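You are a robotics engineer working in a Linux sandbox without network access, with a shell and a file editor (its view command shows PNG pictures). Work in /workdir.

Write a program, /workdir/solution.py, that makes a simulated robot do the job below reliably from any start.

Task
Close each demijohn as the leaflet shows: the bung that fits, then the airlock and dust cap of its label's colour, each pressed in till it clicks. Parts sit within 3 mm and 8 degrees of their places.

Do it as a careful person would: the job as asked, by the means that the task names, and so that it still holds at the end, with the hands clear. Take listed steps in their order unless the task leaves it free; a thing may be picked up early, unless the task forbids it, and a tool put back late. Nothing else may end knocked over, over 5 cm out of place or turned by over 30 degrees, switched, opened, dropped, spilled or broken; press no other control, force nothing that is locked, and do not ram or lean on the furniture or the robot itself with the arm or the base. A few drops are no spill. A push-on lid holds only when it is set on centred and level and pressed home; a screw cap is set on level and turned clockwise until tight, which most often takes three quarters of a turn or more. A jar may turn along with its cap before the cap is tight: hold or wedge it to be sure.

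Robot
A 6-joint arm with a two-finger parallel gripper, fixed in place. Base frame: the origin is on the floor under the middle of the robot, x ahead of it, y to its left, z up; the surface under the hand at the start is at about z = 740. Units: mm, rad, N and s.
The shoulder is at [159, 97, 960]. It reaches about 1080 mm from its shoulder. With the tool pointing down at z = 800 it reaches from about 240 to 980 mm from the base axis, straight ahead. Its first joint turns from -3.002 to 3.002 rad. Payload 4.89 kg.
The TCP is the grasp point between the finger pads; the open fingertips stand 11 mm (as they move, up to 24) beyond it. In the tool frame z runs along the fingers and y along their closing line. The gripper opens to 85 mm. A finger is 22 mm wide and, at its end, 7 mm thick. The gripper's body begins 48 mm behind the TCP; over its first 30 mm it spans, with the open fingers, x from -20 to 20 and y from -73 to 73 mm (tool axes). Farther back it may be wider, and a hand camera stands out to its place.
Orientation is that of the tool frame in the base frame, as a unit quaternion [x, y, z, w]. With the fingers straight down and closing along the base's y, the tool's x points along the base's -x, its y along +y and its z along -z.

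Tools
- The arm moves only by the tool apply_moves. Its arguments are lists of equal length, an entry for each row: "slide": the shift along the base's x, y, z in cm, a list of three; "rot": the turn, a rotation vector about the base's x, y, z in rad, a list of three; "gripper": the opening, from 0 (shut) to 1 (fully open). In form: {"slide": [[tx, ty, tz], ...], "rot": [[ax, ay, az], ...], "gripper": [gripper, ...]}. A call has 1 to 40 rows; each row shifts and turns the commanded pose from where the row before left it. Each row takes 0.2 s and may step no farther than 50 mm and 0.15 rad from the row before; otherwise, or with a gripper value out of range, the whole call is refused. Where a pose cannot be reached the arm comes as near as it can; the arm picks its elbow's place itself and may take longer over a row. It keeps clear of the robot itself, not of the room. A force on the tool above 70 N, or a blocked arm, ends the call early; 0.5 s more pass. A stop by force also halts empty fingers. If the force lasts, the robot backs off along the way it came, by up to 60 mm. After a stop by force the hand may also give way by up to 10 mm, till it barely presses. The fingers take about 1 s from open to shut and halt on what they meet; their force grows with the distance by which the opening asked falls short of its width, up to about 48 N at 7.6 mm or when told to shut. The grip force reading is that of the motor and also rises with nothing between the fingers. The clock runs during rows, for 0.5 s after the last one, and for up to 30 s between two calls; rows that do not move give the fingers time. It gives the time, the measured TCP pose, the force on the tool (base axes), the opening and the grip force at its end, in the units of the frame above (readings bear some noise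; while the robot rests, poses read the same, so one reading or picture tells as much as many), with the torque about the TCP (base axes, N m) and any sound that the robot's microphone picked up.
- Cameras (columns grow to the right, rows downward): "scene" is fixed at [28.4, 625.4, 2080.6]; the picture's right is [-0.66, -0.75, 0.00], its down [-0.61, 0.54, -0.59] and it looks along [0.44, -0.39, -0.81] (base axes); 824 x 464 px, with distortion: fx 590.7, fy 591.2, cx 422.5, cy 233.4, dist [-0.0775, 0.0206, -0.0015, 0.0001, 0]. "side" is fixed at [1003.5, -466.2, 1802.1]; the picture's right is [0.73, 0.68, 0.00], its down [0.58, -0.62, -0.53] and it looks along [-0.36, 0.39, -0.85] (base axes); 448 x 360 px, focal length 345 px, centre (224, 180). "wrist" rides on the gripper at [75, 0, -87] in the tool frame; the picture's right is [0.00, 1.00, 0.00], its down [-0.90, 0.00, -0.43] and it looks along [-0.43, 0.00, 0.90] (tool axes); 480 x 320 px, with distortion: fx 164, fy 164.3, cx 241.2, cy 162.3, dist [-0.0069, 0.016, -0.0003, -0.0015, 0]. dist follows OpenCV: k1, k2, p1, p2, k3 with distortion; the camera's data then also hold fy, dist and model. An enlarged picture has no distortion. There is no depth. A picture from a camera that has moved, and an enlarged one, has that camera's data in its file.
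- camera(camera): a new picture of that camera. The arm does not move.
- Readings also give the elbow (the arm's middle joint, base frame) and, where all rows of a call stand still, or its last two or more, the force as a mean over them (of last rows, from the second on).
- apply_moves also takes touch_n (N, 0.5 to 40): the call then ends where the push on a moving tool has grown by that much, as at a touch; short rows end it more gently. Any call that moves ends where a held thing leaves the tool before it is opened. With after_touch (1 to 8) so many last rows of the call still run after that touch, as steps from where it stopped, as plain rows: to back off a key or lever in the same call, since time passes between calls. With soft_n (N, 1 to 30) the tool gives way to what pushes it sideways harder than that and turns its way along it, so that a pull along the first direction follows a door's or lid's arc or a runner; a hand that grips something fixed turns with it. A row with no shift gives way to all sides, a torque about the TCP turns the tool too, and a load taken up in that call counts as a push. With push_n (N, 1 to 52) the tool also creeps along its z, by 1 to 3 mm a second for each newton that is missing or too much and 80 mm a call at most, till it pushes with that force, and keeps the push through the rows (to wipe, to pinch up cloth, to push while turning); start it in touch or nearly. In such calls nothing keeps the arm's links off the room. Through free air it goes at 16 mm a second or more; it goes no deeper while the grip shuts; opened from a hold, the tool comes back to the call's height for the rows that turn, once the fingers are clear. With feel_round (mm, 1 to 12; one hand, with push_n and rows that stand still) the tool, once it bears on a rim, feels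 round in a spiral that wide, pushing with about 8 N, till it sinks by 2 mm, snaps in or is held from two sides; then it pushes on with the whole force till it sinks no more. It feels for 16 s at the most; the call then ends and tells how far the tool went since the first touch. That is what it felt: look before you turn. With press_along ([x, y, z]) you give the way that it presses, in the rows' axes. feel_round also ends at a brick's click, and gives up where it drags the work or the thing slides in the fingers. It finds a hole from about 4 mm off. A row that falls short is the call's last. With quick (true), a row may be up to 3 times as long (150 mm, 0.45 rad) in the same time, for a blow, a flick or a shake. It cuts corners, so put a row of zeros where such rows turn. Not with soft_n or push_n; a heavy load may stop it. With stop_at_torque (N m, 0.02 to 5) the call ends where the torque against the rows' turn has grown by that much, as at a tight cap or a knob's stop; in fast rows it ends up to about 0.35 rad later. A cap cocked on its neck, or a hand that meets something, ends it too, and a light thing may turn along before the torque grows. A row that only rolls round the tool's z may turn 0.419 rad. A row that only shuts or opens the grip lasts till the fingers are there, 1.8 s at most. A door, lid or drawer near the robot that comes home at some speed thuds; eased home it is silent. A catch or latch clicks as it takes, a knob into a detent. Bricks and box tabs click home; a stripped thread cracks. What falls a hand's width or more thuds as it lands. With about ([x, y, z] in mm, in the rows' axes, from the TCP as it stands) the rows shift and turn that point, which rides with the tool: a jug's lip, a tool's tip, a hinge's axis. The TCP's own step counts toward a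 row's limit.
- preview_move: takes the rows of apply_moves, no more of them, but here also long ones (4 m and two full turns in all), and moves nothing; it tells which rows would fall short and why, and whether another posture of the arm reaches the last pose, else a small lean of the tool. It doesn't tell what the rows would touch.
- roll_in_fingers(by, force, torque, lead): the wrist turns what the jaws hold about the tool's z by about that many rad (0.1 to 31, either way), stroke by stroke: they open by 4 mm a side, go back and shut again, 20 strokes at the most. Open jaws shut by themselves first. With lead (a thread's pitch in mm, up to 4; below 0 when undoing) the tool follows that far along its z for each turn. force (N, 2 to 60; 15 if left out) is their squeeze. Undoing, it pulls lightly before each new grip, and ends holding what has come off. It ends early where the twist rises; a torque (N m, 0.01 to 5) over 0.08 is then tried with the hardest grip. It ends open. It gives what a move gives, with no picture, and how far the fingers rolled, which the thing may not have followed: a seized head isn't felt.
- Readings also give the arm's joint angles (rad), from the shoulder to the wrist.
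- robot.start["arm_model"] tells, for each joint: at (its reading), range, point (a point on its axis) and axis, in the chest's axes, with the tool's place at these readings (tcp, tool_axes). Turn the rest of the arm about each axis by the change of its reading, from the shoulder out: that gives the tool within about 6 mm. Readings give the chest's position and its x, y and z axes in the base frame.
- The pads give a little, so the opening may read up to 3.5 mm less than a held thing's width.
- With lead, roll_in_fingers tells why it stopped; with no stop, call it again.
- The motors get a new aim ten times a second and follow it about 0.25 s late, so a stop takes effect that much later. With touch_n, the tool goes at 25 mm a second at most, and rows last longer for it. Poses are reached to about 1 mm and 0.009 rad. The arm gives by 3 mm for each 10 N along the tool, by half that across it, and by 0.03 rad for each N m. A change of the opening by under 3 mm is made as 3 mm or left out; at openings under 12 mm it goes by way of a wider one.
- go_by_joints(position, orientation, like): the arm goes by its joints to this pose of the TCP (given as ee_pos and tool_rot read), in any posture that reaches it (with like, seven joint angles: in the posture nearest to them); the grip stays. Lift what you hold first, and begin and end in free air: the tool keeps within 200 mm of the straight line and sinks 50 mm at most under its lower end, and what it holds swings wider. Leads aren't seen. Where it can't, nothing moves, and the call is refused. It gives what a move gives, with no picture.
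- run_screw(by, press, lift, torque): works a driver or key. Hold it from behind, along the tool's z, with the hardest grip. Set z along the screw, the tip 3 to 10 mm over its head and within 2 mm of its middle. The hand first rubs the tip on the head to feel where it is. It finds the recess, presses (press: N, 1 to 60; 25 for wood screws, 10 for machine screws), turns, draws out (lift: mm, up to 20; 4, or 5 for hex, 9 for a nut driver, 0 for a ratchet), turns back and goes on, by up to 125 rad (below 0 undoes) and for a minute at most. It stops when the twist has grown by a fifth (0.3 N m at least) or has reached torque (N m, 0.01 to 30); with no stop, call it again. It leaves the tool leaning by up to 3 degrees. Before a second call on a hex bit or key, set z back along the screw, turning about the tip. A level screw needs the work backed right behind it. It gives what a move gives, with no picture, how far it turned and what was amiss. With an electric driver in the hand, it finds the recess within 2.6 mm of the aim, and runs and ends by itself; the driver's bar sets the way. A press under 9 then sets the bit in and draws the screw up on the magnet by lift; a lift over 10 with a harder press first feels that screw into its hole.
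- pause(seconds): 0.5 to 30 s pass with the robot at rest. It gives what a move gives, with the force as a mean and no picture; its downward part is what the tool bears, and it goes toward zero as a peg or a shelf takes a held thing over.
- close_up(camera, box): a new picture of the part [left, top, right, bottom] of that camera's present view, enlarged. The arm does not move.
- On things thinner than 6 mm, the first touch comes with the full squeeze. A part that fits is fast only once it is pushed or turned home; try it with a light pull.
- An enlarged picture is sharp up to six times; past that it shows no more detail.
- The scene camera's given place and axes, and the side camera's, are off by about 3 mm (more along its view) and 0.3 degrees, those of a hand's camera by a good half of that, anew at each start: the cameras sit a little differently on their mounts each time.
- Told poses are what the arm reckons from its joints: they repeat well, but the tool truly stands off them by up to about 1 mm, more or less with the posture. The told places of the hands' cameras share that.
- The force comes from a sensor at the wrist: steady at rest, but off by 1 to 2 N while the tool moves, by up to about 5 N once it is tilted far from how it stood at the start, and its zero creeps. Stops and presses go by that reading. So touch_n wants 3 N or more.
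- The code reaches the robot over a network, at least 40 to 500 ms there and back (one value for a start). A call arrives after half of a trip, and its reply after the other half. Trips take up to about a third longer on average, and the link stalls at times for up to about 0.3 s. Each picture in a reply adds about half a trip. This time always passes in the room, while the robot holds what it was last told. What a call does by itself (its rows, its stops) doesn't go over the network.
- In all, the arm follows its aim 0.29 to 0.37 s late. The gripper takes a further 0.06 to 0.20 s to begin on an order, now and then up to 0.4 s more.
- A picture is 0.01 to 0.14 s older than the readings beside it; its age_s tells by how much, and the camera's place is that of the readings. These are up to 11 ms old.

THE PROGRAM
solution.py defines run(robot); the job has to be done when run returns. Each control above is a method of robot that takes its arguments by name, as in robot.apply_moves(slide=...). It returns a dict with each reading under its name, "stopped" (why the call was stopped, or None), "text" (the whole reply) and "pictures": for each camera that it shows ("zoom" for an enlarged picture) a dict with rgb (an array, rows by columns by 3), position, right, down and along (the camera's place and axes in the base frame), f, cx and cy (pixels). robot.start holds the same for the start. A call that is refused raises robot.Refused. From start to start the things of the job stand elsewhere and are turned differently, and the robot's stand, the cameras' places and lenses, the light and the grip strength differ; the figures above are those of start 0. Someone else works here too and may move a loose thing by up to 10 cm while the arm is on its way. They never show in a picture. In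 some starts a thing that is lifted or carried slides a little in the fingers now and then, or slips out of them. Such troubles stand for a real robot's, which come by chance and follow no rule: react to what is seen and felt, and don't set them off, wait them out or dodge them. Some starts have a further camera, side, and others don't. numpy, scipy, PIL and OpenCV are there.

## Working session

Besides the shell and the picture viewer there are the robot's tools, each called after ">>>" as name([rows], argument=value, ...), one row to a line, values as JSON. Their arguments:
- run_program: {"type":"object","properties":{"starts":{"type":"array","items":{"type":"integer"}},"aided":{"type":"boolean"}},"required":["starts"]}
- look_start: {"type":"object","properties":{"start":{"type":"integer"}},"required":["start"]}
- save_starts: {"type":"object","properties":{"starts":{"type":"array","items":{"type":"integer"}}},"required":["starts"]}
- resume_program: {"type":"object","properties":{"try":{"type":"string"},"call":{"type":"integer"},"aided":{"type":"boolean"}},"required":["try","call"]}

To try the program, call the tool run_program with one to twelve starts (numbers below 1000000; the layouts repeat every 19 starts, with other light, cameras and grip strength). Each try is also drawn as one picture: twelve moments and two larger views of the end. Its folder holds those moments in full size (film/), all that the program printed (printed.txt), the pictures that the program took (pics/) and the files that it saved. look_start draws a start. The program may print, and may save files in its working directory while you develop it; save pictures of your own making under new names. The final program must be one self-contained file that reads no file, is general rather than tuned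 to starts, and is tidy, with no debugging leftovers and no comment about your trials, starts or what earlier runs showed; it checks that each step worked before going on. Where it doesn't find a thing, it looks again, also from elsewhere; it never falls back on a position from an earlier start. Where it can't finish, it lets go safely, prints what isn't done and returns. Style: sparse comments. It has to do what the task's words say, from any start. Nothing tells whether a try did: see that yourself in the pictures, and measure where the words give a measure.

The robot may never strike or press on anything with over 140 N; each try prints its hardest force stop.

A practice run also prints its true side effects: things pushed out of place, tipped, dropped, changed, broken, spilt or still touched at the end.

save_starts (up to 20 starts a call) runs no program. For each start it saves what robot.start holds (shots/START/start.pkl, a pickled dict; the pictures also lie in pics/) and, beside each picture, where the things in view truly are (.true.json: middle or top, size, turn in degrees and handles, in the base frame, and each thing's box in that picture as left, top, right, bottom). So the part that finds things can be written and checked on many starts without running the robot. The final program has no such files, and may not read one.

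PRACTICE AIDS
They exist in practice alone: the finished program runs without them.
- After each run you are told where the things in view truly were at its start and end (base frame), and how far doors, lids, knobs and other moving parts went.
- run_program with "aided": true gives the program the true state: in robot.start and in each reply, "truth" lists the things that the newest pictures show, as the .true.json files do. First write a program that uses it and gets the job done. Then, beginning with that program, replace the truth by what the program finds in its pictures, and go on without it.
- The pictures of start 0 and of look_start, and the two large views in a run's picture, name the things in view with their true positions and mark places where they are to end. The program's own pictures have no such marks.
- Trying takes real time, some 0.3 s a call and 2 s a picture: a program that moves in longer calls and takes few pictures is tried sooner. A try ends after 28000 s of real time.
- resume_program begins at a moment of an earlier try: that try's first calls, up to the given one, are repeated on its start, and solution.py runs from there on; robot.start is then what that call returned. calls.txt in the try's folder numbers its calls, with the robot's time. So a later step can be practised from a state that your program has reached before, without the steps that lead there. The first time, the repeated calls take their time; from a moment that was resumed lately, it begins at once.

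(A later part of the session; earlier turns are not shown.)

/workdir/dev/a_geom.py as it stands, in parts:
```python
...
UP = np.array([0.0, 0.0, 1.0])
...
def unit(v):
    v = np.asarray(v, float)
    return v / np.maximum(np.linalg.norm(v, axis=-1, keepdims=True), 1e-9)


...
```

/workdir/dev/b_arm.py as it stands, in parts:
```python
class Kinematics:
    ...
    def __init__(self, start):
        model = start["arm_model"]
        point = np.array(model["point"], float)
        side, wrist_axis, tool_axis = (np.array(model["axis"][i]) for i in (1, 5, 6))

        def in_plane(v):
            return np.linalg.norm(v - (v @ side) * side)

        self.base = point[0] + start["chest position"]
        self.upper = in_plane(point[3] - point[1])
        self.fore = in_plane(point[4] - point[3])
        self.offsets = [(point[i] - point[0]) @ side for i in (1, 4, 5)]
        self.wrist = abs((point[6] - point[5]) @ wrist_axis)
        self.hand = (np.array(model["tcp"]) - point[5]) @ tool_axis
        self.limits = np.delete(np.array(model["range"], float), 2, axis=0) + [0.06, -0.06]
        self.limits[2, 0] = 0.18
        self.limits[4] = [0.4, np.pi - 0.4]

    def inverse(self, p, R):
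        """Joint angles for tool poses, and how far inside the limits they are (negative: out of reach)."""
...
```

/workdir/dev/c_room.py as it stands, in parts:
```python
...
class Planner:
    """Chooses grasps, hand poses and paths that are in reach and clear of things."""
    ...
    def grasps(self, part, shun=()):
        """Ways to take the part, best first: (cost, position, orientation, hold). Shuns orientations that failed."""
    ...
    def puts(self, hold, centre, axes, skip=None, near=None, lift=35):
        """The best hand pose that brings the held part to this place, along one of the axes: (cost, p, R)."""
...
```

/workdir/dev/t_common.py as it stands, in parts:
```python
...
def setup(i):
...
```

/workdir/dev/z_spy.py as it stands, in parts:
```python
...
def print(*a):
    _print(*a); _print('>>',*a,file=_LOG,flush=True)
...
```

```bash
cd /workdir; cat runs/009_start14/log.txt | cut -c1-260; cat dev/t_common.py dev/show.py
```

```text
[8 p3 t23.2] calibrated [-2.1  1.1 -0. ] table 736.1 crate [ 456.9 -598.   736.1] pitch [125.2 125.2]
[8 p3 t23.2] necks [array([ 368. , -688.9,  932.4]), array([ 456.3, -600.3,  931.4]), array([ 458.1, -595.8,  932.9]), array([ 546.3, -507.3,  931.9])] [18.3, 20.9, 23.700000000000003]
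[11 p5 t29.1] accept cork bung e0.63 f0.95 s1.00 [ 671.9 -353.2  751. ] [0. 0. 1.] ERR [-0.1 -0.2 -4. ] 0.0deg
[12 p6 t29.1] reject silicone bung e0.26 f0.96 s0.39 [ 342.  -107.8  750.2] [ 0.6  0.8 -0. ] ERR [-254.   117.2   -4.8] 90.1deg
[13 p7 t29.1] accept silicone bung e0.69 f0.88 s0.00 [ 595.9 -224.9  751.7] [0. 0. 1.] ERR [-0.1  0.1 -3.3] 0.0deg
[16 p9 t39.8] reject red airlock e0.19 f0.79 s0.02 [ 652.2 -558.9  771. ] [ 0.  0. -1.] ERR [183.2 344.1  15. ] 90.0deg
[16 p9 t39.8] accept red dust cap e0.54 f0.88 s0.00 [ 646.8 -559.6  744.5] [0. 0. 1.] ERR [ 0.8 -0.6 -2.5] 0.0deg
[19 p11 t47.1] accept rubber bung e0.64 f1.00 s0.04 [ 544.8 -673.6  751.7] [0. 0. 1.] ERR [ 0.8 -1.6 -3.3] 0.0deg
[20 p12 t47.1] accept red airlock e0.55 f0.77 s0.00 [ 469.5 -904.4  751.9] [0.3 1.  0. ] ERR [ 0.5 -1.4 -4.1] 0.2deg
[23 p14 t54.9] accept yellow airlock e0.44 f0.93 s0.00 [ 275.8 -558.7  752. ] [-0.7 -0.7  0. ] ERR [ 0.8 -1.7 -4. ] 0.1deg
[24 p15 t54.9] accept yellow dust cap e0.56 f0.98 s0.01 [ 344.8 -487.1  744.6] [0. 0. 1.] ERR [-0.2 -2.1 -2.4] 0.0deg
[25 p16 t54.9] reject blue airlock e0.24 f0.90 s0.01 [ 430.8 -422.1  771.4] [ 0.  0. -1.] ERR [280.8 426.9  15.4] 90.0deg
[25 p16 t54.9] accept blue dust cap e0.68 f0.93 s0.00 [ 432.8 -423.5  744.1] [0. 0. 1.] ERR [-0.2 -1.5 -2.9] 0.0deg
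[28 p18 t67.0] accept blue airlock e0.52 f0.91 s0.00 [ 148.9 -850.8  751.2] [-0.7  0.7  0. ] ERR [-1.1 -1.8 -4.8] 0.6deg
[32 p21 t73.7] survey ['blue', 'yellow', 'red'] block (array([ 215.4, -797.4,  736.1]), array([-0.7,  0.7,  0. ])) leaflet (array([ 846.1, -437.9,  736.1]), array([0.8, 0.6, 0. ])) missing []
[34 p22 t83.6] bare [  76.9 -538.   736.1] True
[39 p22 t93.6] calibrated [-2.1  1.1  4.4] table 740.6 crate [ 456.9 -598.   740.6] pitch [125.2 125.2]
[39 p22 t93.6] fetching red airlock
[42 p23 t102.8] accept red airlock e0.60 f0.80 s0.00 [ 469.5 -902.9  756. ] [0.3 1.  0. ] ERR [0.5 0.1 0. ] 0.1deg
[46 p23 t111.4] picked red airlock straight False hold [-14.    0.   20.1] [ 1.  -0.  -0.3] gap 31.6 63.7
[46 p23 t111.4] put down red airlock
[48 p24 t118.1] hold red airlock ['e0.56 f0.74 s0.00', 'e0.57 f0.83 s0.01'] moved [-0.9 -0.4  1. ] turned 0.3 gap 31.6 63.2 ERR [-0.1 -1.3 -0.5] 0.3deg
[52 p24 t126.6] fetching red dust cap
[56 p25 t139.7] accept red dust cap e0.55 f0.89 s0.00 [ 646.4 -560.1  748.6] [0. 0. 1.] ERR [ 0.4 -1.1  1.6] 0.0deg
[60 p25 t148.2] picked red dust cap straight False hold [ 0.9 -0.  19.9] [-0.3  0.  -1. ] gap 38.0 36.1
[60 p25 t148.2] put down red dust cap
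[62 p26 t155.0] hold red dust cap ['e0.53 f0.91 s0.00', 'e0.54 f0.91 s0.00'] moved [-0.6 -0.7  1.3] turned 0.0 gap 38.0 36.1 ERR [-0.4 -0.6  1.2] 0.1deg
[69 p27 t170.2] accept silicone bung e0.60 f0.89 s0.00 [ 595.7 -224.7  756.6] [0. 0. 1.] ERR [-0.3  0.3  1.6] 0.0deg
[73 p27 t178.6] picked silicone bung straight True hold [ 0.5 -0.  17.9] [ 0.  0. -1.] gap 26.4 15.4
[75 p28 t186.9] hold silicone bung ['e0.30 f0.87 s0.00', 'e0.41 f0.92 s0.00', 'e0.41 f0.90 s0.00', 'e0.41 f0.89 s0.00', 'e0.34 f0.94 s0.13', 'e0.18 f0.87 s0.02'] moved [-1.  -0.1  2.5] turned 1.9 gap 26.4 15.0 ERR [ 0.7 -0.1 -0.3] 2.0deg
[77 p29 t191.2] hold silicone bung ['e0.41 f0.87 s0.00', 'e0.41 f0.85 s0.00', 'e0.41 f0.88 s0.00', 'e0.41 f0.85 s0.00', 'e0.35 f0.93 s0.08', 'e0.20 f0.90 s0.08'] moved [ 0.  -0.1 -0.4] turned 0.0 gap 26.4 15.8 ERR [ 0.1 -0.8  0.2] 1.8deg
[78 p30 t191.2] mouth off [-0.   0.1  0.3]
[78 p30 t191.2] mouth e0.42 f0.84 s0.01 
[82 p30 t201.1] depth silicone bung 12.0 [-0.6  2.3 12.5]
[89 p30 t214.4] touch top [0.1 0.1 1.7] [0.2 1.6 1.2]
[96 p30 t224.1] HEARD snap STOP None gap 13.3 at [367.9, -686.0, 975.2] F [-0.9, 8.7, 43.2]
[96 p30 t224.1] pressed [ 367.9 -686.   975.2] [-1.4  8.6 43.9] True
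[96 p30 t224.1] top at [-0.4  0.5  0.3]
[101 p31 t236.5] accept cork bung e0.46 f0.95 s1.00 [ 672.2 -353.6  754.9] [0. 0. 1.] ERR [ 0.2 -0.6 -0.1] 0.0deg
[105 p31 t244.8] picked cork bung straight True hold [ 0.3 -0.  17.8] [-0.  0. -1.] gap 33.6 24.5
[107 p32 t251.7] hold cork bung ['e0.33 f0.97 s0.84', 'e0.46 f0.98 s0.92', 'e0.12 f0.96 s0.63', 'e0.12 f0.96 s0.90', 'e0.08 f0.98 s0.58', 'e0.06 f0.98 s0.98'] moved [ 0.7 -0.4 -0.8] turned 2.2 gap 33.6 24.0 ERR [0.4 0.3 0.9] 2.3deg
[109 p33 t256.3] hold cork bung ['e0.46 f0.96 s0.93', 'e0.46 f0.96 s0.95'] moved [ 0.1 -0.1 -0. ] turned 0.0 gap 33.6 24.3 ERR [0.3 0.6 1.3] 1.9deg
[110 p34 t256.3] mouth off [-0.4  0.2  0.5]
[110 p34 t256.3] mouth e0.47 f0.73 s0.01 
[113 p34 t263.0] depth cork bung 4.5 [-0.6  1.  -1.1]
[119 p34 t274.7] touch top [-0.3  0.   1.7] [-0.6  1.5  1. ]
[124 p34 t281.6] HEARD snap STOP None gap 13.3 at [456.8, -597.9, 975.3] F [-2.1, 6.5, 30.5]
[124 p34 t281.6] pressed [ 456.8 -597.9  975.3] [-2.4  7.  31. ] True
[124 p34 t281.6] top at [-0.1  0.   0.4]
[129 p35 t294.4] accept rubber bung e0.51 f0.97 s0.02 [ 545.9 -672.8  756.4] [0. 0. 1.] ERR [ 1.9 -0.8  1.4] 0.0deg
[133 p35 t303.0] picked rubber bung straight True hold [ 2.7 -0.  19.8] [-0.3  0.  -1. ] gap 36.0 10.2
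[135 p36 t309.9] hold rubber bung ['e0.35 f1.00 s0.00', 'e0.39 f0.99 s0.00', 'e0.27 f0.98 s0.00', 'e0.39 f0.98 s0.01', 'e0.16 f0.97 s0.02', 'e0.13 f0.99 s0.13'] moved [-0.9 -0.4  2.1] turned 0.0 gap 36.0 11.2 ERR [ 0.7 -0.3 -0.1] 0.3deg
[136 p37 t309.9] mouth off [-0.5  0.2  0.2]
[136 p37 t309.9] mouth e0.45 f0.77 s0.01 
[139 p37 t319.0] depth rubber bung 12.6 [-0.1  3.3 11.1]
[146 p37 t333.0] touch top [-0.1 -0.4  1.7] [-0.9  1.   1.2]
[151 p37 t339.9] HEARD snap STOP None gap 13.6 at [545.2, -509.9, 975.3] F [-4.0, 3.3, 32.2]
[151 p37 t339.9] pressed [ 545.2 -509.9  975.3] [-3.8  3.3 32. ] True
[151 p37 t339.9] top at [-0.3 -0.4  0.4]
[157 p38 t355.5] accept blue airlock e0.63 f0.87 s0.00 [ 149.9 -849.8  755.6] [-0.7  0.7  0. ] ERR [-0.1 -0.8 -0.4] 0.5deg
[161 p38 t364.1] picked blue airlock straight True hold [13.2 -0.  23.1] [-0.9 -0.  -0.5] gap 31.9 63.5
[163 p39 t371.8] hold blue airlock ['e0.46 f0.99 s0.01', 'e0.46 f0.95 s0.00'] moved [-1.  -0.2  0.8] turned 0.0 gap 31.9 63.7 ERR [ 0.3 -1.1  0.7] 0.2deg
[164 p40 t371.8] mouth off [-0.4  2.3  2. ]
[164 p40 t371.8] mouth e0.55 f0.96 s0.32 ERR [-0.1  1.8  1.6] 0.0deg
[167 p40 t379.9] depth blue airlock 19.8 [ 4.4 -4.9 10.7]
[172 p40 t386.8] HEARD snap STOP None gap 31.9 at [365.7, -670.9, 988.9] F [4.1, -6.2, 41.2]
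[172 p40 t386.8] pressed [ 365.7 -670.9  988.9] [ 4.3 -6.  40.9] True
[177 p41 t401.5] accept yellow airlock e0.51 f0.81 s0.00 [ 275.5 -557.4  755.8] [-0.7 -0.7  0. ] ERR [ 0.5 -0.4 -0.2] 0.6deg
[181 p41 t410.1] picked yellow airlock straight True hold [13.9 -0.  20.3] [-0.9  0.  -0.4] gap 31.9 63.9
[183 p42 t418.5] hold yellow airlock ['e0.41 f0.89 s0.00', 'e0.41 f0.85 s0.00', 'e0.42 f0.89 s0.00', 'e0.41 f0.86 s0.00', 'e0.30 f0.87 s0.01', 'e0.39 f0.85 s0.00'] moved [-0.7 -0.5  1.6] turned 0.0 gap 31.9 64.1 ERR [ 1.  -1.2  0.3] 0.2deg
[184 p43 t418.5] mouth off [-0.4  0.7  1.2]
[184 p43 t418.5] mouth e0.49 f0.99 s0.14 ERR [ 0.5 -0.2  0.8] 0.0deg
[190 p43 t431.3] depth yellow airlock 19.0 [ 3.7 -1.4 13.4]
[193 p43 t435.4] HEARD snap STOP None gap 31.9 at [452.1, -584.3, 987.6] F [5.2, -1.8, 31.5]
[193 p43 t435.4] pressed [ 452.1 -584.3  987.6] [ 5.4 -1.8 31.1] True
>> red airlock: the arm fell short of its aim
>> red airlock: the arm fell short of its aim
>> red airlock: the arm fell short of its aim
>> red airlock: the arm fell short of its aim
>> red airlock: the arm fell short of its aim
>> red airlock: the arm fell short of its aim
>> red airlock: the arm fell short of its aim
>> red airlock: the arm fell short of its aim
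[208 p44 t468.0] accept blue dust cap e0.64 f0.92 s0.00 [ 433.  -421.7  748.9] [0. 0. 1.] ERR [0.  0.3 1.9] 0.0deg
[212 p44 t476.3] picked blue dust cap straight True hold [ 0.5 -0.  17.7] [-0. -0. -1.] gap 37.7 29.7
[214 p45 t483.2] hold blue dust cap ['e0.55 f0.98 s0.00', 'e0.58 f0.97 s0.00'] moved [-0.5 -0.6  0.8] turned 0.0 gap 37.7 30.8 ERR [-0.2 -0.5  1.1] 0.1deg
[215 p46 t483.2] mouth off [-0.1 -0.5 -0.1]
[215 p46 t483.2] mouth e0.72 f0.52 s0.00 ERR [ 0.2 -1.  -0.5] 0.0deg
[218 p46 t490.4] depth blue dust cap 6.1 [-0.4  1.9 11.2]
[225 p46 t503.8] touch top [ 0.4 -0.   1.7] [0.  1.3 1.4]
[228 p46 t507.9] HEARD snap STOP None gap 13.6 at [368.1, -686.4, 1030.3] F [-0.3, 2.5, 17.0]
[228 p46 t507.9] pressed [ 368.1 -686.4 1030.3] [-0.4  2.5 17.1] True
[228 p46 t507.9] top at [-0.2  0.1  0.4]
[233 p47 t519.4] accept yellow dust cap e0.60 f0.97 s0.00 [ 344.6 -485.3  749. ] [0. 0. 1.] ERR [-0.4 -0.3  2. ] 0.0deg
[237 p47 t527.9] picked yellow dust cap straight True hold [ 0.5 -0.  16.7] [-0. -0. -1.] gap 37.7 31.6
[239 p48 t534.5] hold yellow dust cap ['e0.51 f0.92 s0.01', 'e0.52 f0.91 s0.00'] moved [-0.2 -0.5  0.8] turned 0.0 gap 37.7 30.7 ERR [-0.4  0.1  1.5] 0.1deg
[240 p49 t534.5] mouth off [-0.3 -0.3  0.4]
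[240 p49 t534.5] mouth e0.66 f0.81 s0.01 ERR [ 0.6 -1.2 -0. ] 0.0deg
[243 p49 t541.5] depth yellow dust cap 6.2 [-0.6  2.9 11.1]
[250 p49 t555.0] touch top [ 0.  -0.3  1.9] [-0.1  0.8  0.9]
[253 p49 t559.1] HEARD snap STOP None gap 13.3 at [456.7, -597.8, 1030.3] F [-1.2, 3.8, 17.5]
[253 p49 t559.1] pressed [ 456.7 -597.8 1030.3] [-1.3  3.8 17.5] True
[253 p49 t559.1] top at [-0.2  0.1  0.4]
>> not done: red airlock, red dust cap
>> calls 257 pics 50 cpu 62
import pickle,json,time,sys,os
HERE=os.path.dirname(os.path.abspath(__file__))
for f in ('a_geom','b_arm','c_room','d_vision'):
    if os.path.exists(f'{HERE}/{f}.py'): exec(open(f'{HERE}/{f}.py').read())
np.set_printoptions(precision=2,suppress=True,linewidth=150)
F=pickle.load(open(HERE+'/frames.pkl','rb'))
LEAF=[(317,256,.9),(360,206,8.5),(287,207,12.4),(336,180,1.9),(350,221,-7.4),(368,225,-2.8),(277,182,2.9),(319,224,7.3),(266,156,-16.2),(286,227,-2.5),(253,218,-.3),(417,146,1.8),(317,234,10.1),(262,211,18.3),(388,164,-4.4),(310,247,-2),(371,229,2.3),(397,113,.9),(226,184,1)]
def truth(i):
    d={}
    for c in ['scene','wrist','side']:
        for t in json.load(open(f'{HERE}/../shots/{i}/pics/000_{c}.true.json'))['things']: d[t['name']]=t
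    return d
def setup(i):
    s=pickle.load(open(f'{HERE}/../shots/{i}/start.pkl','rb')); K=Kinematics(s)
    parts=make_parts(); room=Room(parts); T=truth(i)
    x,y,a=F[i%19]; u=heading(np.radians(a+90)); v=heading(np.radians(a)); o=np.array([x,y,740.])
    room.crate=(o,u); room.block=(o-310*u-30*v,v); lu,lv,la=LEAF[i%19]; room.leaflet=(o+lu*u+lv*v,heading(np.radians(a+90+la)))
    room.jars=[Demijohn(o+k*125*u+196*UP,colour=c) for k,c in ((1,'red'),(0,'yellow'),(-1,'blue'))]
    for p in parts:
        t=T[p.name]; p.centre=np.array(t['centre']); ya=np.radians(t['yaw'])
        p.axis=UP if t['tilt']<45 else np.array([np.sin(ya),-np.cos(ya),0])
    return s,K,room,parts,o,u,v
def load(run):
    M=pickle.load(open(f'/workdir/runs/{run}/meta.pkl','rb'))
    for m in M:
        m['pic']['rgb']=cv2.imdecode(m['pic']['rgb'],1); m['R']=Rotation.from_quat(m['quat']).as_matrix(); m['p']=np.array(m['p'])
    return M
def truth_pose(t):
    y,k=np.radians(t['yaw']),np.radians(t['tilt'])
    return np.array(t['centre']),np.array([np.sin(y)*np.sin(k),-np.cos(y)*np.sin(k),np.cos(k)])
def montage(ims,cols,name='m'):
    ims=list(ims)
    while len(ims)%cols: ims.append(ims[0]*0)
    cv2.imwrite(f'/workdir/my/{name}.png',np.vstack([np.hstack(ims[i:i+cols]) for i in range(0,len(ims),cols)]))
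def draw(V,shape,f,text='',scale=1,hidden=None):
    im=cv2.resize((V.rgb[...,::-1]*255).astype(np.uint8),None,fx=scale,fy=scale,interpolation=cv2.INTER_CUBIC if scale>1 else cv2.INTER_AREA)
    if f is not None:
        P,_=shape.edges(f.axis,V.position-f.centre); P=P+f.centre
        if hidden: P=P[~hidden(P)]
        for p in V.project(P): cv2.circle(im,tuple(np.round(((p+.5)*scale-.5)*16).astype(int).tolist()),12,(255,0,255),-1,cv2.LINE_AA,4)
        text+=f' e{f.edge:.2f} f{f.fill:.2f} s{f.spill:.2f}'
    cv2.putText(im,text,(4,14),0,0.45,(0,0,0),3); cv2.putText(im,text,(4,14),0,0.45,(255,255,255),1)
    return im
import sys,pickle,cv2,numpy as np
run=sys.argv[1]; sel=sys.argv[2]; cols=int(sys.argv[3]) if len(sys.argv)>3 else 4; w=int(sys.argv[4]) if len(sys.argv)>4 else 360
M=pickle.load(open(f'/workdir/runs/{run}/meta.pkl','rb'))
if sel=='list':
    print(' '.join(f"{i}:{m['call']}:{m['tag'][0]}" for i,m in enumerate(M))); sys.exit()
idx=[]
for s in sel.split(','):
    if '-' in s: a,b=s.split('-'); idx+=range(int(a),int(b)+1)
    elif s.isdigit(): idx.append(int(s))
    else: idx+=[i for i,m in enumerate(M) if m['tag'][0]==s]
ims=[]
for i in idx:
    if i>=len(M): continue
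    im=cv2.imdecode(M[i]['pic']['rgb'],1)[:,:,::-1]; im=cv2.resize(im,(w,w*2//3),interpolation=cv2.INTER_AREA)
    cv2.putText(im,f"{i}:{M[i]['call']} {M[i]['tag'][0]}",(4,14),0,0.45,(255,0,255),1); ims.append(im)
while len(ims)%cols: ims.append(ims[0]*0)
cv2.imwrite('/workdir/my/m.png',np.vstack([np.hstack(ims[i:i+cols]) for i in range(0,len(ims),cols)]))
```

```bash
cd /workdir; cat runs/009_start16/log.txt | cut -c1-260; ls runs/009_start14; sed -n 290,300p dev/e_job.py
```

```text
[8 p3 t23.3] calibrated [-2.2 -2.1 -0. ] table 738.9 crate [694.5   0.4 738.9] pitch [125.1 124.8]
[8 p3 t23.3] necks [array([ 692.9, -126.9,  935.6]), array([692.6,  -1.7, 935.9]), array([696.8,   2.7, 933. ]), array([696.3, 127.3, 935.1])] [18.3, 20.9, 23.700000000000003]
[11 p5 t29.7] accept rubber bung e0.58 f0.99 s0.01 [644.5 449.8 754.4] [0. 0. 1.] ERR [-1.5 -0.2 -0.6] 0.0deg
[12 p6 t29.7] accept silicone bung e0.31 f0.99 s0.40 [256.8 209.8 753.6] [ 0.4 -0.9  0. ] ERR [-306.2  210.8   -1.4] 89.8deg
[13 p7 t29.7] reject blue airlock e0.18 f0.94 s0.01 [488.3 277.7 774.1] [ 0.  0. -1.] ERR [-140.7  659.7   18.1] 90.0deg
[13 p7 t29.7] accept blue dust cap e0.60 f0.91 s0.00 [484.  277.3 747.1] [0. 0. 1.] ERR [-1.   0.3  0.1] 0.0deg
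[16 p9 t41.6] reject cork bung e0.25 f0.95 s0.68 [752.4 107.9 756.1] [ 1.   0.1 -0.2] ERR [-74.6 140.9   1.1] 103.9deg
[17 p10 t41.6] accept cork bung e0.30 f0.93 s0.98 [759.5 164.6 755.8] [ 1.  -0.  -0.1] ERR [-67.5 197.6   0.8] 98.6deg
[18 p11 t41.6] accept yellow airlock e0.39 f0.88 s0.00 [861.1 117.1 774.1] [ 0.  0. -1.] ERR [352.1 388.1  18.1] 90.0deg
[18 p11 t41.6] accept yellow dust cap e0.54 f0.88 s0.00 [864.  113.1 745.7] [0. 0. 1.] ERR [ 1.   1.1 -1.3] 0.0deg
[23 p14 t58.8] reject red airlock e0.43 f0.49 s0.00 [ 518.1 -167.3  754.3] [ 0.3 -0.9  0. ] ERR [ 1.1 -0.3 -1.7] 0.1deg
[24 p15 t58.8] reject red airlock e0.18 f0.75 s0.01 [579.5 117.1 774. ] [ 0.  0. -1.] ERR [ 62.5 284.1  18. ] 90.0deg
[24 p15 t58.8] reject red dust cap e0.25 f0.56 s0.09 [ 527.2 -184.9  757.4] [0.8 0.6 0. ] ERR [ -52.8 -308.9   10.4] 90.0deg
[24 p15 t58.8] accept red dust cap e0.62 f0.87 s0.00 [580.7 124.  746.5] [0. 0. 1.] ERR [ 0.7  0.  -0.5] 0.0deg
[27 p17 t74.3] reject red airlock e0.45 f0.47 s0.00 [ 518.  -168.5  754.2] [ 0.3 -0.9  0. ] ERR [ 1.  -1.5 -1.8] 0.4deg
[28 p18 t74.3] accept blue airlock e0.48 f0.88 s0.00 [ 630.1 -383.   754.7] [ 0.8 -0.6  0. ] ERR [ 1.1 -1.  -1.3] 0.4deg
[32 p21 t84.5] survey ['blue', 'yellow', 'red'] block (array([ 666.2, -310.8,  738.9]), array([-1.,  0.,  0.])) leaflet (array([923.8, 372.6, 738.9]), array([-0.,  1.,  0.])) missing ['red airlock']
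[34 p22 t95.2] bare [ 374.5 -439.6  738.9] True
[39 p22 t105.8] calibrated [-2.2 -2.1  2. ] table 740.9 crate [694.6   0.4 740.9] pitch [125.1 124.8]
[39 p22 t105.8] fetching cork bung
>> cork bung: the cork bung can't be grasped where it lies
[39 p22 t105.8] SEARCH cork bung [759.5 164.6 757.8]
[43 p24 t116.1] accept cork bung e0.44 f0.94 s0.95 [827.2 -32.2 755.6] [0. 0. 1.] ERR [0.2 0.8 0.6] 0.0deg
[47 p25 t134.2] accept cork bung e0.44 f0.95 s1.00 [826.8 -33.  755.3] [0. 0. 1.] ERR [-0.2  0.   0.3] 0.0deg
[51 p25 t143.0] picked cork bung straight False hold [ 0.4  0.  18.3] [-0. -0. -1.] gap 33.5 21.1
[51 p25 t143.0] put down cork bung
[53 p26 t151.0] hold cork bung ['e0.33 f0.95 s1.00', 'e0.44 f0.95 s1.00', 'e0.20 f0.96 s0.84', 'e0.44 f0.94 s0.98', 'e0.22 f1.00 s0.75', 'e0.14 f0.94 s0.92'] moved [ 1.5  0.4 -0.7] turned 2.5 gap 33.5 20.9 ERR [1.6 0.  0.4] 2.3deg
[57 p26 t160.6] SEARCH red airlock None
[63 p30 t167.0] accept red airlock e0.42 f0.60 s0.00 [ 517.6 -167.2  756.2] [ 0.3 -0.9  0. ] ERR [ 0.6 -0.2  0.2] 0.2deg
[66 p31 t178.2] reject silicone bung e0.11 f0.05 s0.01 [255.9 210.7 755.4] [ 0.2 -1.  -0.1] ERR [-307.1  211.7    0.4] 95.0deg
[66 p31 t178.2] SEARCH silicone bung [256.8 209.8 755.5]
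[74 p36 t189.1] accept silicone bung e0.72 f0.87 s0.00 [563.1  -0.6 756.8] [0. 0. 1.] ERR [0.1 0.4 1.8] 0.0deg
[77 p37 t198.1] accept silicone bung e0.53 f0.87 s0.00 [561.2   0.2 756.8] [0. 0. 1.] ERR [-1.8  1.2  1.8] 0.0deg
[81 p37 t207.0] picked silicone bung straight True hold [ 1.5 -0.  19.4] [-0.2  0.  -1. ] gap 26.5 13.1
[83 p38 t212.6] hold silicone bung ['e0.27 f0.79 s0.01', 'e0.31 f0.78 s0.00', 'e0.31 f0.83 s0.00', 'e0.31 f0.81 s0.00', 'e0.25 f0.73 s0.00', 'e0.21 f0.79 s0.09'] moved [-1.  -0.1  2.7] turned 1.0 gap 26.5 12.8 ERR [0.3 0.6 0.2] 0.9deg
[84 p39 t212.6] mouth off [-0.2  0.6  0.1]
[84 p39 t212.6] mouth e0.37 f0.86 s0.01 
[87 p39 t222.2] depth silicone bung 12.7 [-1.4  0.3 11.7]
[94 p39 t236.2] touch top [0.7 0.3 1.9] [ 0.1 -0.4  1.9]
[100 p39 t244.8] HEARD snap STOP None gap 13.5 at [695.4, -124.0, 975.9] F [-6.6, 2.4, 43.3]
[100 p39 t244.8] pressed [ 695.4 -124.   975.9] [-6.3  2.1 42.7] True
[100 p39 t244.8] top at [0.5 0.5 0.7]
[105 p40 t257.0] accept rubber bung e0.48 f0.97 s0.00 [644.3 450.3 756.8] [0. 0. 1.] ERR [-1.7  0.3  1.8] 0.0deg
[109 p40 t265.6] picked rubber bung straight True hold [-0.1  0.  18.2] [-0.  0. -1.] gap 36.7 14.0
[111 p41 t270.8] hold rubber bung ['e0.30 f0.97 s0.01', 'e0.37 f0.98 s0.02', 'e0.37 f0.98 s0.00', 'e0.37 f1.00 s0.00', 'e0.26 f0.96 s0.02', 'e0.14 f0.97 s0.09'] moved [-0.2  0.7  1.7] turned 1.8 gap 36.7 14.3 ERR [-1.3  1.1  0.2] 1.7deg
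[112 p42 t270.8] mouth off [0.3 0.7 0.1]
[112 p42 t270.8] mouth e0.45 f0.71 s0.00 
[115 p42 t278.6] depth rubber bung 3.8 [-0.1  0.   1. ]
[118 p43 t283.5] hold rubber bung ['e0.43 f0.98 s0.01', 'e0.47 f1.00 s0.03', 'e0.47 f1.00 s0.01', 'e0.47 f0.98 s0.02', 'e0.15 f0.96 s0.04', 'e0.17 f0.98 s0.06'] moved [ 0.4 -0.6 -1.3] turned 0.9 gap 39.7 25.9 ERR [-2.1  0.6  1. ] 1.1deg
[119 p44 t283.5] mouth off [0.2 0.4 0.1]
[119 p44 t283.5] mouth e0.43 f0.73 s0.00 
[122 p44 t291.5] depth rubber bung 2.5 [-0.2 -0.3  1.2]
[125 p45 t296.4] hold rubber bung ['e0.48 f0.98 s0.01', 'e0.49 f0.99 s0.03'] moved [-0.   0.3  0. ] turned 0.0 gap 39.7 26.0 ERR [-2.1  0.6  1.6] 1.6deg
[126 p46 t296.4] mouth off [ 0.4  0.6 -0. ]
[126 p46 t296.4] mouth e0.43 f0.79 s0.00 
[129 p46 t303.2] depth rubber bung 0.4 [-0.1 -0.3  1.5]
[132 p47 t308.1] hold rubber bung ['e0.46 f0.98 s0.01', 'e0.47 f0.99 s0.01'] moved [ 0.  -0.1 -0.2] turned 0.0 gap 39.7 25.9 ERR [-2.1  0.6  1.4] 1.8deg
[133 p48 t308.1] mouth off [0.2 0.7 0.2]
[133 p48 t308.1] mouth e0.43 f0.72 s0.00 
[136 p48 t316.2] depth rubber bung 11.4 [ 0.8 -0.1  1.5]
[142 p48 t327.9] touch top [-0.7 -0.5  1.9] [ 0.7 -0.5  1.8]
[147 p48 t335.2] HEARD snap STOP None gap 13.5 at [693.5, 124.6, 975.9] F [-6.2, -1.1, 34.7]
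[147 p48 t335.2] pressed [693.5 124.6 975.9] [-6.4 -1.2 34.7] True
[147 p48 t335.2] top at [-0.6 -0.7  0.7]
[152 p49 t348.4] accept cork bung e0.35 f0.95 s1.00 [ 372.8 -439.5  755.4] [0. 0. 1.] ERR [-0.2 -0.5  0.4] 0.0deg
[156 p49 t357.2] picked cork bung straight True hold [ 0.5  0.  18.7] [ 0. -0. -1.] gap 34.3 22.8
[158 p50 t364.0] hold cork bung ['e0.29 f0.99 s1.00', 'e0.41 f0.98 s1.00', 'e0.19 f0.98 s1.00', 'e0.16 f0.99 s1.00', 'e0.13 f1.00 s0.96', 'e0.03 f0.97 s1.00'] moved [ 1.5  0.6 -0.5] turned 2.1 gap 34.3 22.7 ERR [-1.9  1.2  0.9] 1.1deg
[160 p51 t368.9] hold cork bung ['e0.43 f0.98 s1.00', 'e0.42 f0.98 s1.00', 'e0.29 f0.99 s1.00', 'e0.09 f0.97 s1.00', 'e0.13 f0.99 s0.99', 'e0.10 f0.97 s1.00'] moved [-0.3 -0.1 -0.3] turned 0.0 gap 34.3 23.1 ERR [-1.5  1.3  1.7] 2.5deg
[161 p52 t368.9] mouth off [-0.1  0.3  0.4]
[161 p52 t368.9] mouth e0.43 f0.70 s0.00 
[167 p52 t381.8] depth cork bung 10.3 [ 0.5 -0.4  1.8]
[173 p52 t393.5] touch top [0.2 0.6 2. ] [ 0.3 -0.1  1.6]
[177 p52 t399.2] HEARD snap STOP None gap 13.2 at [694.7, 0.8, 975.8] F [-3.6, 0.9, 27.4]
[177 p52 t399.2] pressed [694.7   0.8 975.8] [-3.6  1.4 28.2] True
[177 p52 t399.2] top at [0.  0.3 0.6]
[182 p52 t410.7] TRUE MOVE blue airlock [629.0, -382.0, 756.0] [680.0, -394.0, 756.0] 90
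[182 p53 t410.7] reject blue airlock e0.14 f0.09 s0.03 [ 629.7 -379.2  757.1] [ 0.9 -0.5  0. ] ERR [-50.3  14.8   1.1] 1.9deg
[182 p53 t410.7] accept blue airlock e0.45 f0.93 s0.00 [ 679.7 -393.   757. ] [ 0.9 -0.5  0. ] ERR [-0.3  1.   1. ] 0.1deg
[184 p54 t416.1] accept blue airlock e0.57 f0.84 s0.00 [ 679.9 -393.3  756.5] [ 0.9 -0.5  0. ] ERR [-0.1  0.7  0.5] 0.3deg
[188 p54 t424.7] picked blue airlock straight True hold [14.  -0.  19.6] [-0.9  0.  -0.4] gap 31.3 48.7
[190 p55 t431.0] hold blue airlock ['e0.42 f0.97 s0.00', 'e0.42 f0.93 s0.00', 'e0.42 f0.96 s0.00', 'e0.42 f0.98 s0.00', 'e0.29 f0.99 s0.02', 'e0.41 f0.94 s0.01'] moved [-0.9  0.   0.3] turned 0.0 gap 31.3 48.8 ERR [0.5 1.  1.1] 0.5deg
[191 p56 t431.0] mouth off [-1.6  1.   1.7]
[191 p56 t431.0] mouth e0.50 f0.93 s0.47 ERR [-1.7  1.5  1.5] 0.0deg
[196 p56 t441.2] depth blue airlock 2.2 [-1.5  1.9 -0.6]
[199 p57 t446.1] hold blue airlock ['e0.42 f0.94 s0.01', 'e0.42 f0.97 s0.01', 'e0.42 f0.97 s0.00', 'e0.43 f0.95 s0.00', 'e0.28 f0.94 s0.03', 'e0.38 f0.97 s0.01'] moved [-0.3  0.1  0. ] turned 0.0 gap 31.3 49.1 ERR [0.8 0.7 1.4] 0.0deg
[200 p58 t446.1] mouth off [-1.3  1.   1.8]
[200 p58 t446.1] mouth e0.46 f0.92 s0.57 ERR [-1.4  1.5  1.7] 0.0deg
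[203 p58 t455.1] depth blue airlock 19.3 [3.  0.8 8.7]
[207 p58 t461.0] HEARD snap STOP None gap 31.3 at [682.6, -119.5, 986.7] F [5.5, -0.6, 36.0]
[207 p58 t461.0] pressed [ 682.6 -119.5  986.7] [ 5.4 -0.6 36.1] True
[212 p59 t476.0] reject red airlock e0.48 f0.50 s0.00 [ 516.9 -166.3  755.7] [ 0.3 -0.9  0. ] ERR [-0.1  0.7 -0.3] 0.3deg
[212 p59 t476.0] reject red airlock e0.48 f0.48 s0.00 [ 516.8 -166.2  755.6] [ 0.3 -0.9  0. ] ERR [-0.2  0.8 -0.4] 0.3deg
[212 p59 t476.0] SEARCH red airlock [ 517.6 -167.2  756.2]
[216 p61 t484.4] accept red airlock e0.40 f0.56 s0.00 [ 517.5 -166.8  756.7] [ 0.3 -0.9  0. ] ERR [0.5 0.2 0.7] 0.2deg
[219 p62 t492.8] reject red airlock e0.43 f0.46 s0.00 [ 517.  -166.6  756. ] [ 0.3 -0.9  0. ] ERR [-0.   0.4 -0. ] 0.3deg
[219 p62 t492.8] reject red airlock e0.43 f0.50 s0.00 [ 517.  -166.6  755.8] [ 0.3 -0.9  0. ] ERR [-0.   0.4 -0.2] 0.3deg
[219 p62 t492.8] SEARCH red airlock [ 517.5 -166.8  756.7]
[223 p64 t501.5] accept red airlock e0.40 f0.65 s0.00 [ 517.4 -166.6  756.6] [ 0.3 -0.9  0. ] ERR [0.4 0.4 0.6] 0.2deg
[226 p65 t510.5] accept red airlock e0.47 f0.60 s0.00 [ 517.1 -166.3  755.9] [ 0.3 -0.9  0. ] ERR [ 0.1  0.7 -0.1] 0.2deg
[230 p65 t519.4] picked red airlock straight True hold [13.3 -0.  21.5] [-0.9  0.  -0.5] gap 32.1 48.5
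[232 p66 t528.6] hold red airlock ['e0.42 f0.86 s0.00', 'e0.42 f0.89 s0.00', 'e0.42 f0.85 s0.00', 'e0.42 f0.95 s0.00', 'e0.29 f0.89 s0.01', 'e0.24 f0.92 s0.01'] moved [-1.3  0.9  0.1] turned 0.1 gap 32.1 48.8 ERR [0.8 0.9 1.3] 0.2deg
[233 p67 t528.6] mouth off [-0.6  0.9  1.6]
[233 p67 t528.6] mouth e0.53 f0.98 s0.00 ERR [-1.5  1.2  1.4] 0.0deg
[236 p67 t537.9] depth red airlock 19.3 [1.6 4.7 9.4]
[240 p67 t543.6] HEARD snap STOP None gap 32.1 at [682.2, 125.8, 987.5] F [7.0, 6.4, 37.4]
[240 p67 t543.6] pressed [682.2 125.8 987.5] [ 7.3  6.3 37.1] True
[245 p68 t556.4] accept yellow airlock e0.27 f0.83 s0.00 [856.7 121.8 775.3] [ 0.  0. -1.] ERR [347.7 392.8  19.3] 90.0deg
[247 p69 t560.4] accept yellow airlock e0.28 f0.83 s0.00 [857.5 120.7 775. ] [ 0.  0. -1.] ERR [348.5 391.7  19. ] 90.0deg
>> yellow airlock: the fingers did not get hold of the yellow airlock
[254 p70 t580.6] reject yellow airlock e0.07 f0.53 s0.01 [864.1 114.7 774.9] [ 0.  0. -1.] ERR [355.1 385.7  18.9] 90.0deg
[254 p70 t580.6] SEARCH yellow airlock [857.5 120.7 775. ]
[262 p75 t593.5] accept yellow airlock e0.49 f0.94 s0.00 [ 509.9 -271.8  756.3] [-0.9  0.4  0. ] ERR [ 0.9 -0.8  0.3] 0.6deg
[266 p76 t610.5] accept yellow airlock e0.57 f0.92 s0.00 [ 510.1 -271.6  756.1] [-0.9  0.4  0. ] ERR [ 1.1 -0.6  0.1] 0.7deg
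[270 p76 t619.3] picked yellow airlock straight True hold [13.5 -0.  22.7] [-0.9 -0.  -0.5] gap 32.1 49.3
[273 p77 t630.6] hold yellow airlock ['e0.43 f0.81 s0.00', 'e0.43 f0.91 s0.01', 'e0.43 f0.92 s0.01', 'e0.43 f0.88 s0.00', 'e0.31 f0.93 s0.02', 'e0.29 f0.91 s0.02'] moved [-0.9  0.2  0.4] turned 0.0 gap 32.1 49.0 ERR [1.1 1.  0.8] 0.8deg
[274 p78 t630.6] mouth off [-0.3  0.8  1.3]
[274 p78 t630.6] mouth e0.45 f0.99 s0.21 ERR [-0.7  1.3  1.2] 0.0deg
[277 p78 t640.0] depth yellow airlock 19.2 [ 0.7  3.6 10.6]
[280 p78 t644.2] HEARD snap STOP None gap 32.1 at [681.6, 3.0, 989.0] F [0.9, 3.2, 30.5]
[280 p78 t644.2] pressed [681.6   3.  989. ] [ 0.5  3.3 30.1] True
[286 p79 t657.6] accept blue dust cap e0.61 f0.87 s0.00 [483.1 277.9 749.1] [0. 0. 1.] ERR [-1.9  0.9  2.1] 0.0deg
[290 p79 t666.6] picked blue dust cap straight True hold [ 0.7 -0.  17.1] [ 0. -0. -1.] gap 38.1 27.3
[292 p80 t674.2] hold blue dust cap ['e0.55 f0.97 s0.01', 'e0.59 f0.96 s0.00'] moved [-0.1 -0.2  1. ] turned 0.0 gap 38.1 27.5 ERR [-0.7  0.7  1. ] 0.6deg
[293 p81 t674.2] mouth off [-0.1  0.  -0.1]
[293 p81 t674.2] mouth e0.70 f0.59 s0.00 ERR [-0.2  0.5 -0.3] 0.0deg
[297 p81 t682.8] depth blue dust cap 5.8 [-1.5  0.9 13.2]
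[303 p81 t694.6] touch top [ 0.2 -0.2  2.1] [-0.4  0.1  2.1]
[305 p81 t697.4] HEARD snap STOP None gap 12.7 at [695.0, -124.6, 1031.1] F [-1.7, 0.7, 13.4]
[305 p81 t697.4] pressed [ 695.  -124.6 1031.1] [-2.2  1.  13.6] True
[305 p81 t697.4] top at [ 0.1 -0.1  0.9]
[310 p82 t709.3] accept red dust cap e0.57 f0.88 s0.00 [579.1 125.3 748.7] [0. 0. 1.] ERR [-0.9  1.3  1.7] 0.0deg
[314 p82 t718.0] picked red dust cap straight True hold [ 0.9  0.  20.6] [-0.3 -0.  -1. ] gap 38.1 28.1
[316 p83 t724.0] hold red dust cap ['e0.51 f0.93 s0.00', 'e0.51 f0.93 s0.00'] moved [0.1 0.4 0.2] turned 0.0 gap 38.1 27.7 ERR [-1.7  1.1  2. ] 0.3deg
[317 p84 t724.0] mouth off [ 1.3  0.7 -0.5]
[317 p84 t724.0] mouth e0.53 f0.64 s0.00 ERR [ 0.4  1.  -0.6] 0.0deg
[320 p84 t731.3] depth red dust cap 5.3 [-6.2  0.  13.7]
[326 p84 t744.4] touch top [ 0.1 -0.1  2.2] [0.2 0.  2.1]
[330 p84 t750.0] HEARD snap STOP None gap 13.5 at [694.0, 125.2, 1031.0] F [-4.0, 0.0, 27.4]
[330 p84 t750.0] pressed [ 694.   125.2 1031. ] [-4.2  0.3 27.1] True
[330 p84 t750.0] top at [-0.1 -0.1  0.8]
[335 p85 t759.9] accept yellow dust cap e0.54 f0.96 s0.00 [862.9 113.6 748.8] [0. 0. 1.] ERR [-0.1  1.6  1.8] 0.0deg
[339 p85 t768.8] picked yellow dust cap straight True hold [-1.  -0.  20.6] [ 0.3  0.  -1. ] gap 37.5 25.2
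[341 p86 t773.4] hold yellow dust cap ['e0.52 f0.95 s0.00', 'e0.55 f0.97 s0.01'] moved [ 0.2 -0.1  0.5] turned 0.0 gap 37.5 25.3 ERR [-0.8  0.8  1.9] 0.1deg
[342 p87 t773.4] mouth off [-0.3  0.2 -0. ]
[342 p87 t773.4] mouth e0.73 f0.78 s0.02 ERR [-0.7  0.7 -0.2] 0.0deg
[345 p87 t780.7] depth yellow dust cap 5.9 [0.7 0.1 2.2]
[351 p87 t793.9] touch top [-0.1 -0.3  2.3] [0.1 0.3 2.5]
[354 p87 t798.2] HEARD snap STOP None gap 12.7 at [694.3, 0.3, 1031.0] F [-3.1, -1.0, 20.0]
[354 p87 t798.2] pressed [ 694.3    0.3 1031. ] [-2.5 -0.8 20.7] True
[354 p87 t798.2] top at [-0.4 -0.2  0.8]
>> all three demijohns are closed
>> calls 358 pics 88 cpu 106
calls.txt
film
film.png
log.txt
meta.pkl
pics
printed.txt
solution.py
            straight = direct[0] < grasps[0][0] + 3
            _, p, R, hold = direct if straight else grasps[0]
            self.travel(p - 55 * R[:, 2], R)
            arm.fingers(hold.gap)
            centre, axis = part.centre, part.axis
            if self.locate(part) and np.linalg.norm(part.centre - centre) < 5 and part.axis @ axis > 0.99:
                break
        else:
            raise Trouble(f"the {part.name} doesn't stay in place")
        R = swing(axis, part.axis) @ R
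        p = part.centre - R @ hold.centre
```

```bash
cd /workdir; sed -n 190,206p runs/009_start14/calls.txt | cut -c1-400; echo; sed -n 110,116p runs/009_start14/calls.txt | cut -c1-400; echo; sed -n 112,137p runs/009_start16/calls.txt | cut -c1-300; cat runs/009_start14/printed.txt | tail -20
```

```text
190 431.3 s apply_moves
191 432.7 s apply_moves
192 434.0 s apply_moves
193 435.4 s apply_moves
194 438.2 s apply_moves
195 439.9 s apply_moves
196 441.3 s apply_moves
197 449.1 s apply_moves
198 450.6 s apply_moves
199 452.0 s apply_moves
200 453.2 s apply_moves
201 454.3 s apply_moves
202 455.4 s apply_moves
203 456.6 s apply_moves
204 457.8 s apply_moves
205 458.9 s apply_moves
206 466.5 s apply_moves

110 256.9 s close_up
111 259.0 s apply_moves
112 260.4 s apply_moves
113 263.0 s apply_moves
114 264.8 s apply_moves
115 266.6 s apply_moves
116 268.6 s apply_moves

112 272.5 s close_up
113 274.6 s apply_moves
114 275.9 s apply_moves
115 278.6 s apply_moves
116 280.2 s apply_moves
117 283.5 s apply_moves
118 283.7 s close_up
119 285.3 s close_up
120 287.6 s apply_moves
121 288.9 s apply_moves
122 291.5 s apply_moves
123 293.1 s apply_moves
124 296.4 s apply_moves
125 296.7 s close_up
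126 297.4 s close_up
127 299.3 s apply_moves
128 300.9 s apply_moves
129 303.2 s apply_moves
130 304.8 s apply_moves
131 308.1 s apply_moves
132 308.4 s close_up
133 309.1 s close_up
134 311.3 s apply_moves
135 312.7 s apply_moves
136 316.2 s apply_moves
137 317.8 s apply_moves
red airlock: the arm fell short of its aim
red airlock: the arm fell short of its aim
red airlock: the arm fell short of its aim
red airlock: the arm fell short of its aim
red airlock: the arm fell short of its aim
red airlock: the arm fell short of its aim
red airlock: the arm fell short of its aim
red airlock: the arm fell short of its aim
not done: red airlock, red dust cap
calls 257 pics 50 cpu 62
```

View /workdir/runs/009_start14/film.png

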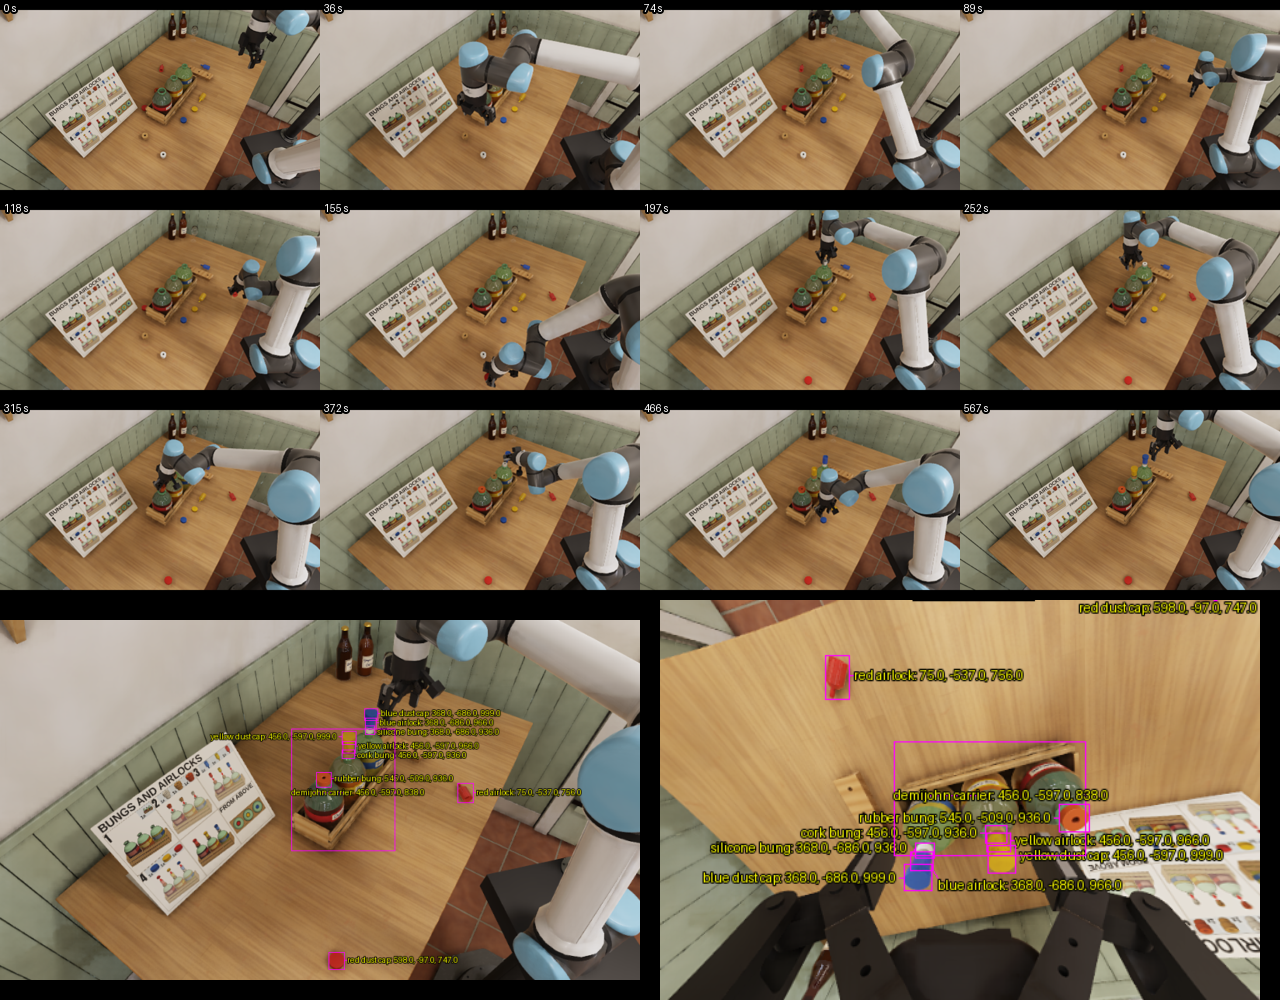

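```bash
cd /workdir; cat > dev/t_s1.py <<'E'
from t_common import *
s,K,room,parts,o,u,v=setup(14)
for j,st in zip(room.jars,(14,64,64)): j.stack=st
P=Planner(K,room)
part=[p for p in parts if p.name=='red airlock'][0]
part.centre=np.array([76.9,-538,756.]); out=unit((part.centre-K.base)*[1,1,0]); part.axis=-out
print(K.base,K.limits,K.offsets,K.upper,K.fore,K.wrist,K.hand)
print(s['arm_model']['range'])
G=P.grasps(part)
jar=room.jars[0]
best,put_cost=(np.inf,),{}
for cost,p,R,hold in G:
    slant=round(np.degrees(np.arctan2(-hold.axis[0],-hold.axis[2])))
    if cost<best[0] and -40<slant<100:
        if slant not in put_cost: put_cost[slant]=P.puts(hold,jar.rim+(jar.stack-part.sinks+part.half)*UP,[UP],jar)[0]+0.012*max(slant-60,0)
        if cost+put_cost[slant]<best[0]: best=(cost+put_cost[slant],p,R,hold)
print(best); p,R=best[1:3]
print(K.inverse(p-55*R[:,2],R), Rotation.from_matrix(R).as_quat().tolist(), (p-55*R[:,2]).tolist())
E
cd dev; python3 t_s1.py
```

```text
[ 60.   -0.1 960.1] [[-2.91  2.91]
 [-1.6   1.89]
 [ 0.18  2.8 ]
 [-1.09  4.7 ]
 [ 0.4   2.74]
 [-2.99  2.99]] [np.float64(138.01416), np.float64(6.979440000000001), np.float64(133.99232)] 424.9864527978606 392.00731806831 99.99821999999999 242.00984999999997
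[[-2.96706, 2.96706], [-1.65806, 1.95477], [0.0, 0.0], [0.03491, 2.86234], [-1.15192, 4.76475], [-2.96706, 2.96706], [-3.05433, 3.05433]]
(np.float64(1.2899170787059007), array([  76.21, -515.97,  768.2 ]), array([[ 0.03, -1.  ,  0.02],
       [-0.87, -0.03, -0.5 ],
       [ 0.5 ,  0.  , -0.87]]), Hold(centre=array([12.99,  0.  , 21.59]), axis=array([-0.87, -0.  , -0.5 ]), gap=np.float64(46.0)))
(array([-1.91,  0.37,  2.51,  3.37,  1.39,  2.81]), np.float64(0.17955725315260596)) [0.6936541229884265, -0.6722028410780305, 0.18586406208126763, 0.18011620841676465] [75.34418715200283, -488.4809626664093, 815.8310484733006]
```

```bash
cd /workdir; cp solution.py dev/last_solution.py; cat dev/a_geom.py dev/b_arm.py > solution.py; cat >> solution.py <<'E'
import pickle
def run(robot):
    s=robot.start
    print({k:v for k,v in s.items() if k not in ('pictures','truth')})
    p=np.array(s['ee_pos']); R=Rotation.from_quat(s['tool_rot'])
    G=Rotation.from_quat([0.6936541229884265, -0.6722028410780305, 0.18586406208126763, 0.18011620841676465]); g=np.array([75.34418715200283, -488.4809626664093, 815.8310484733006])
    def pv(g,G):
        r=robot.preview_move(slide=[((g-p)/10).tolist()],rot=[(G*R.inv()).as_rotvec().tolist()],gripper=[1.0])
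        print({k:v for k,v in r.items() if k not in ('pictures','truth')})
    pv(g,G)
    pv(g+[0,-60,0],G)
    pv(g+[0,0,100],G)
    pv(p+[0,0,10],R)
    r=robot.apply_moves(slide=[[0,0,0]],rot=[[0,0,0]],gripper=[1.0]); print(r['text'])
E
```

```text
(no output)
```

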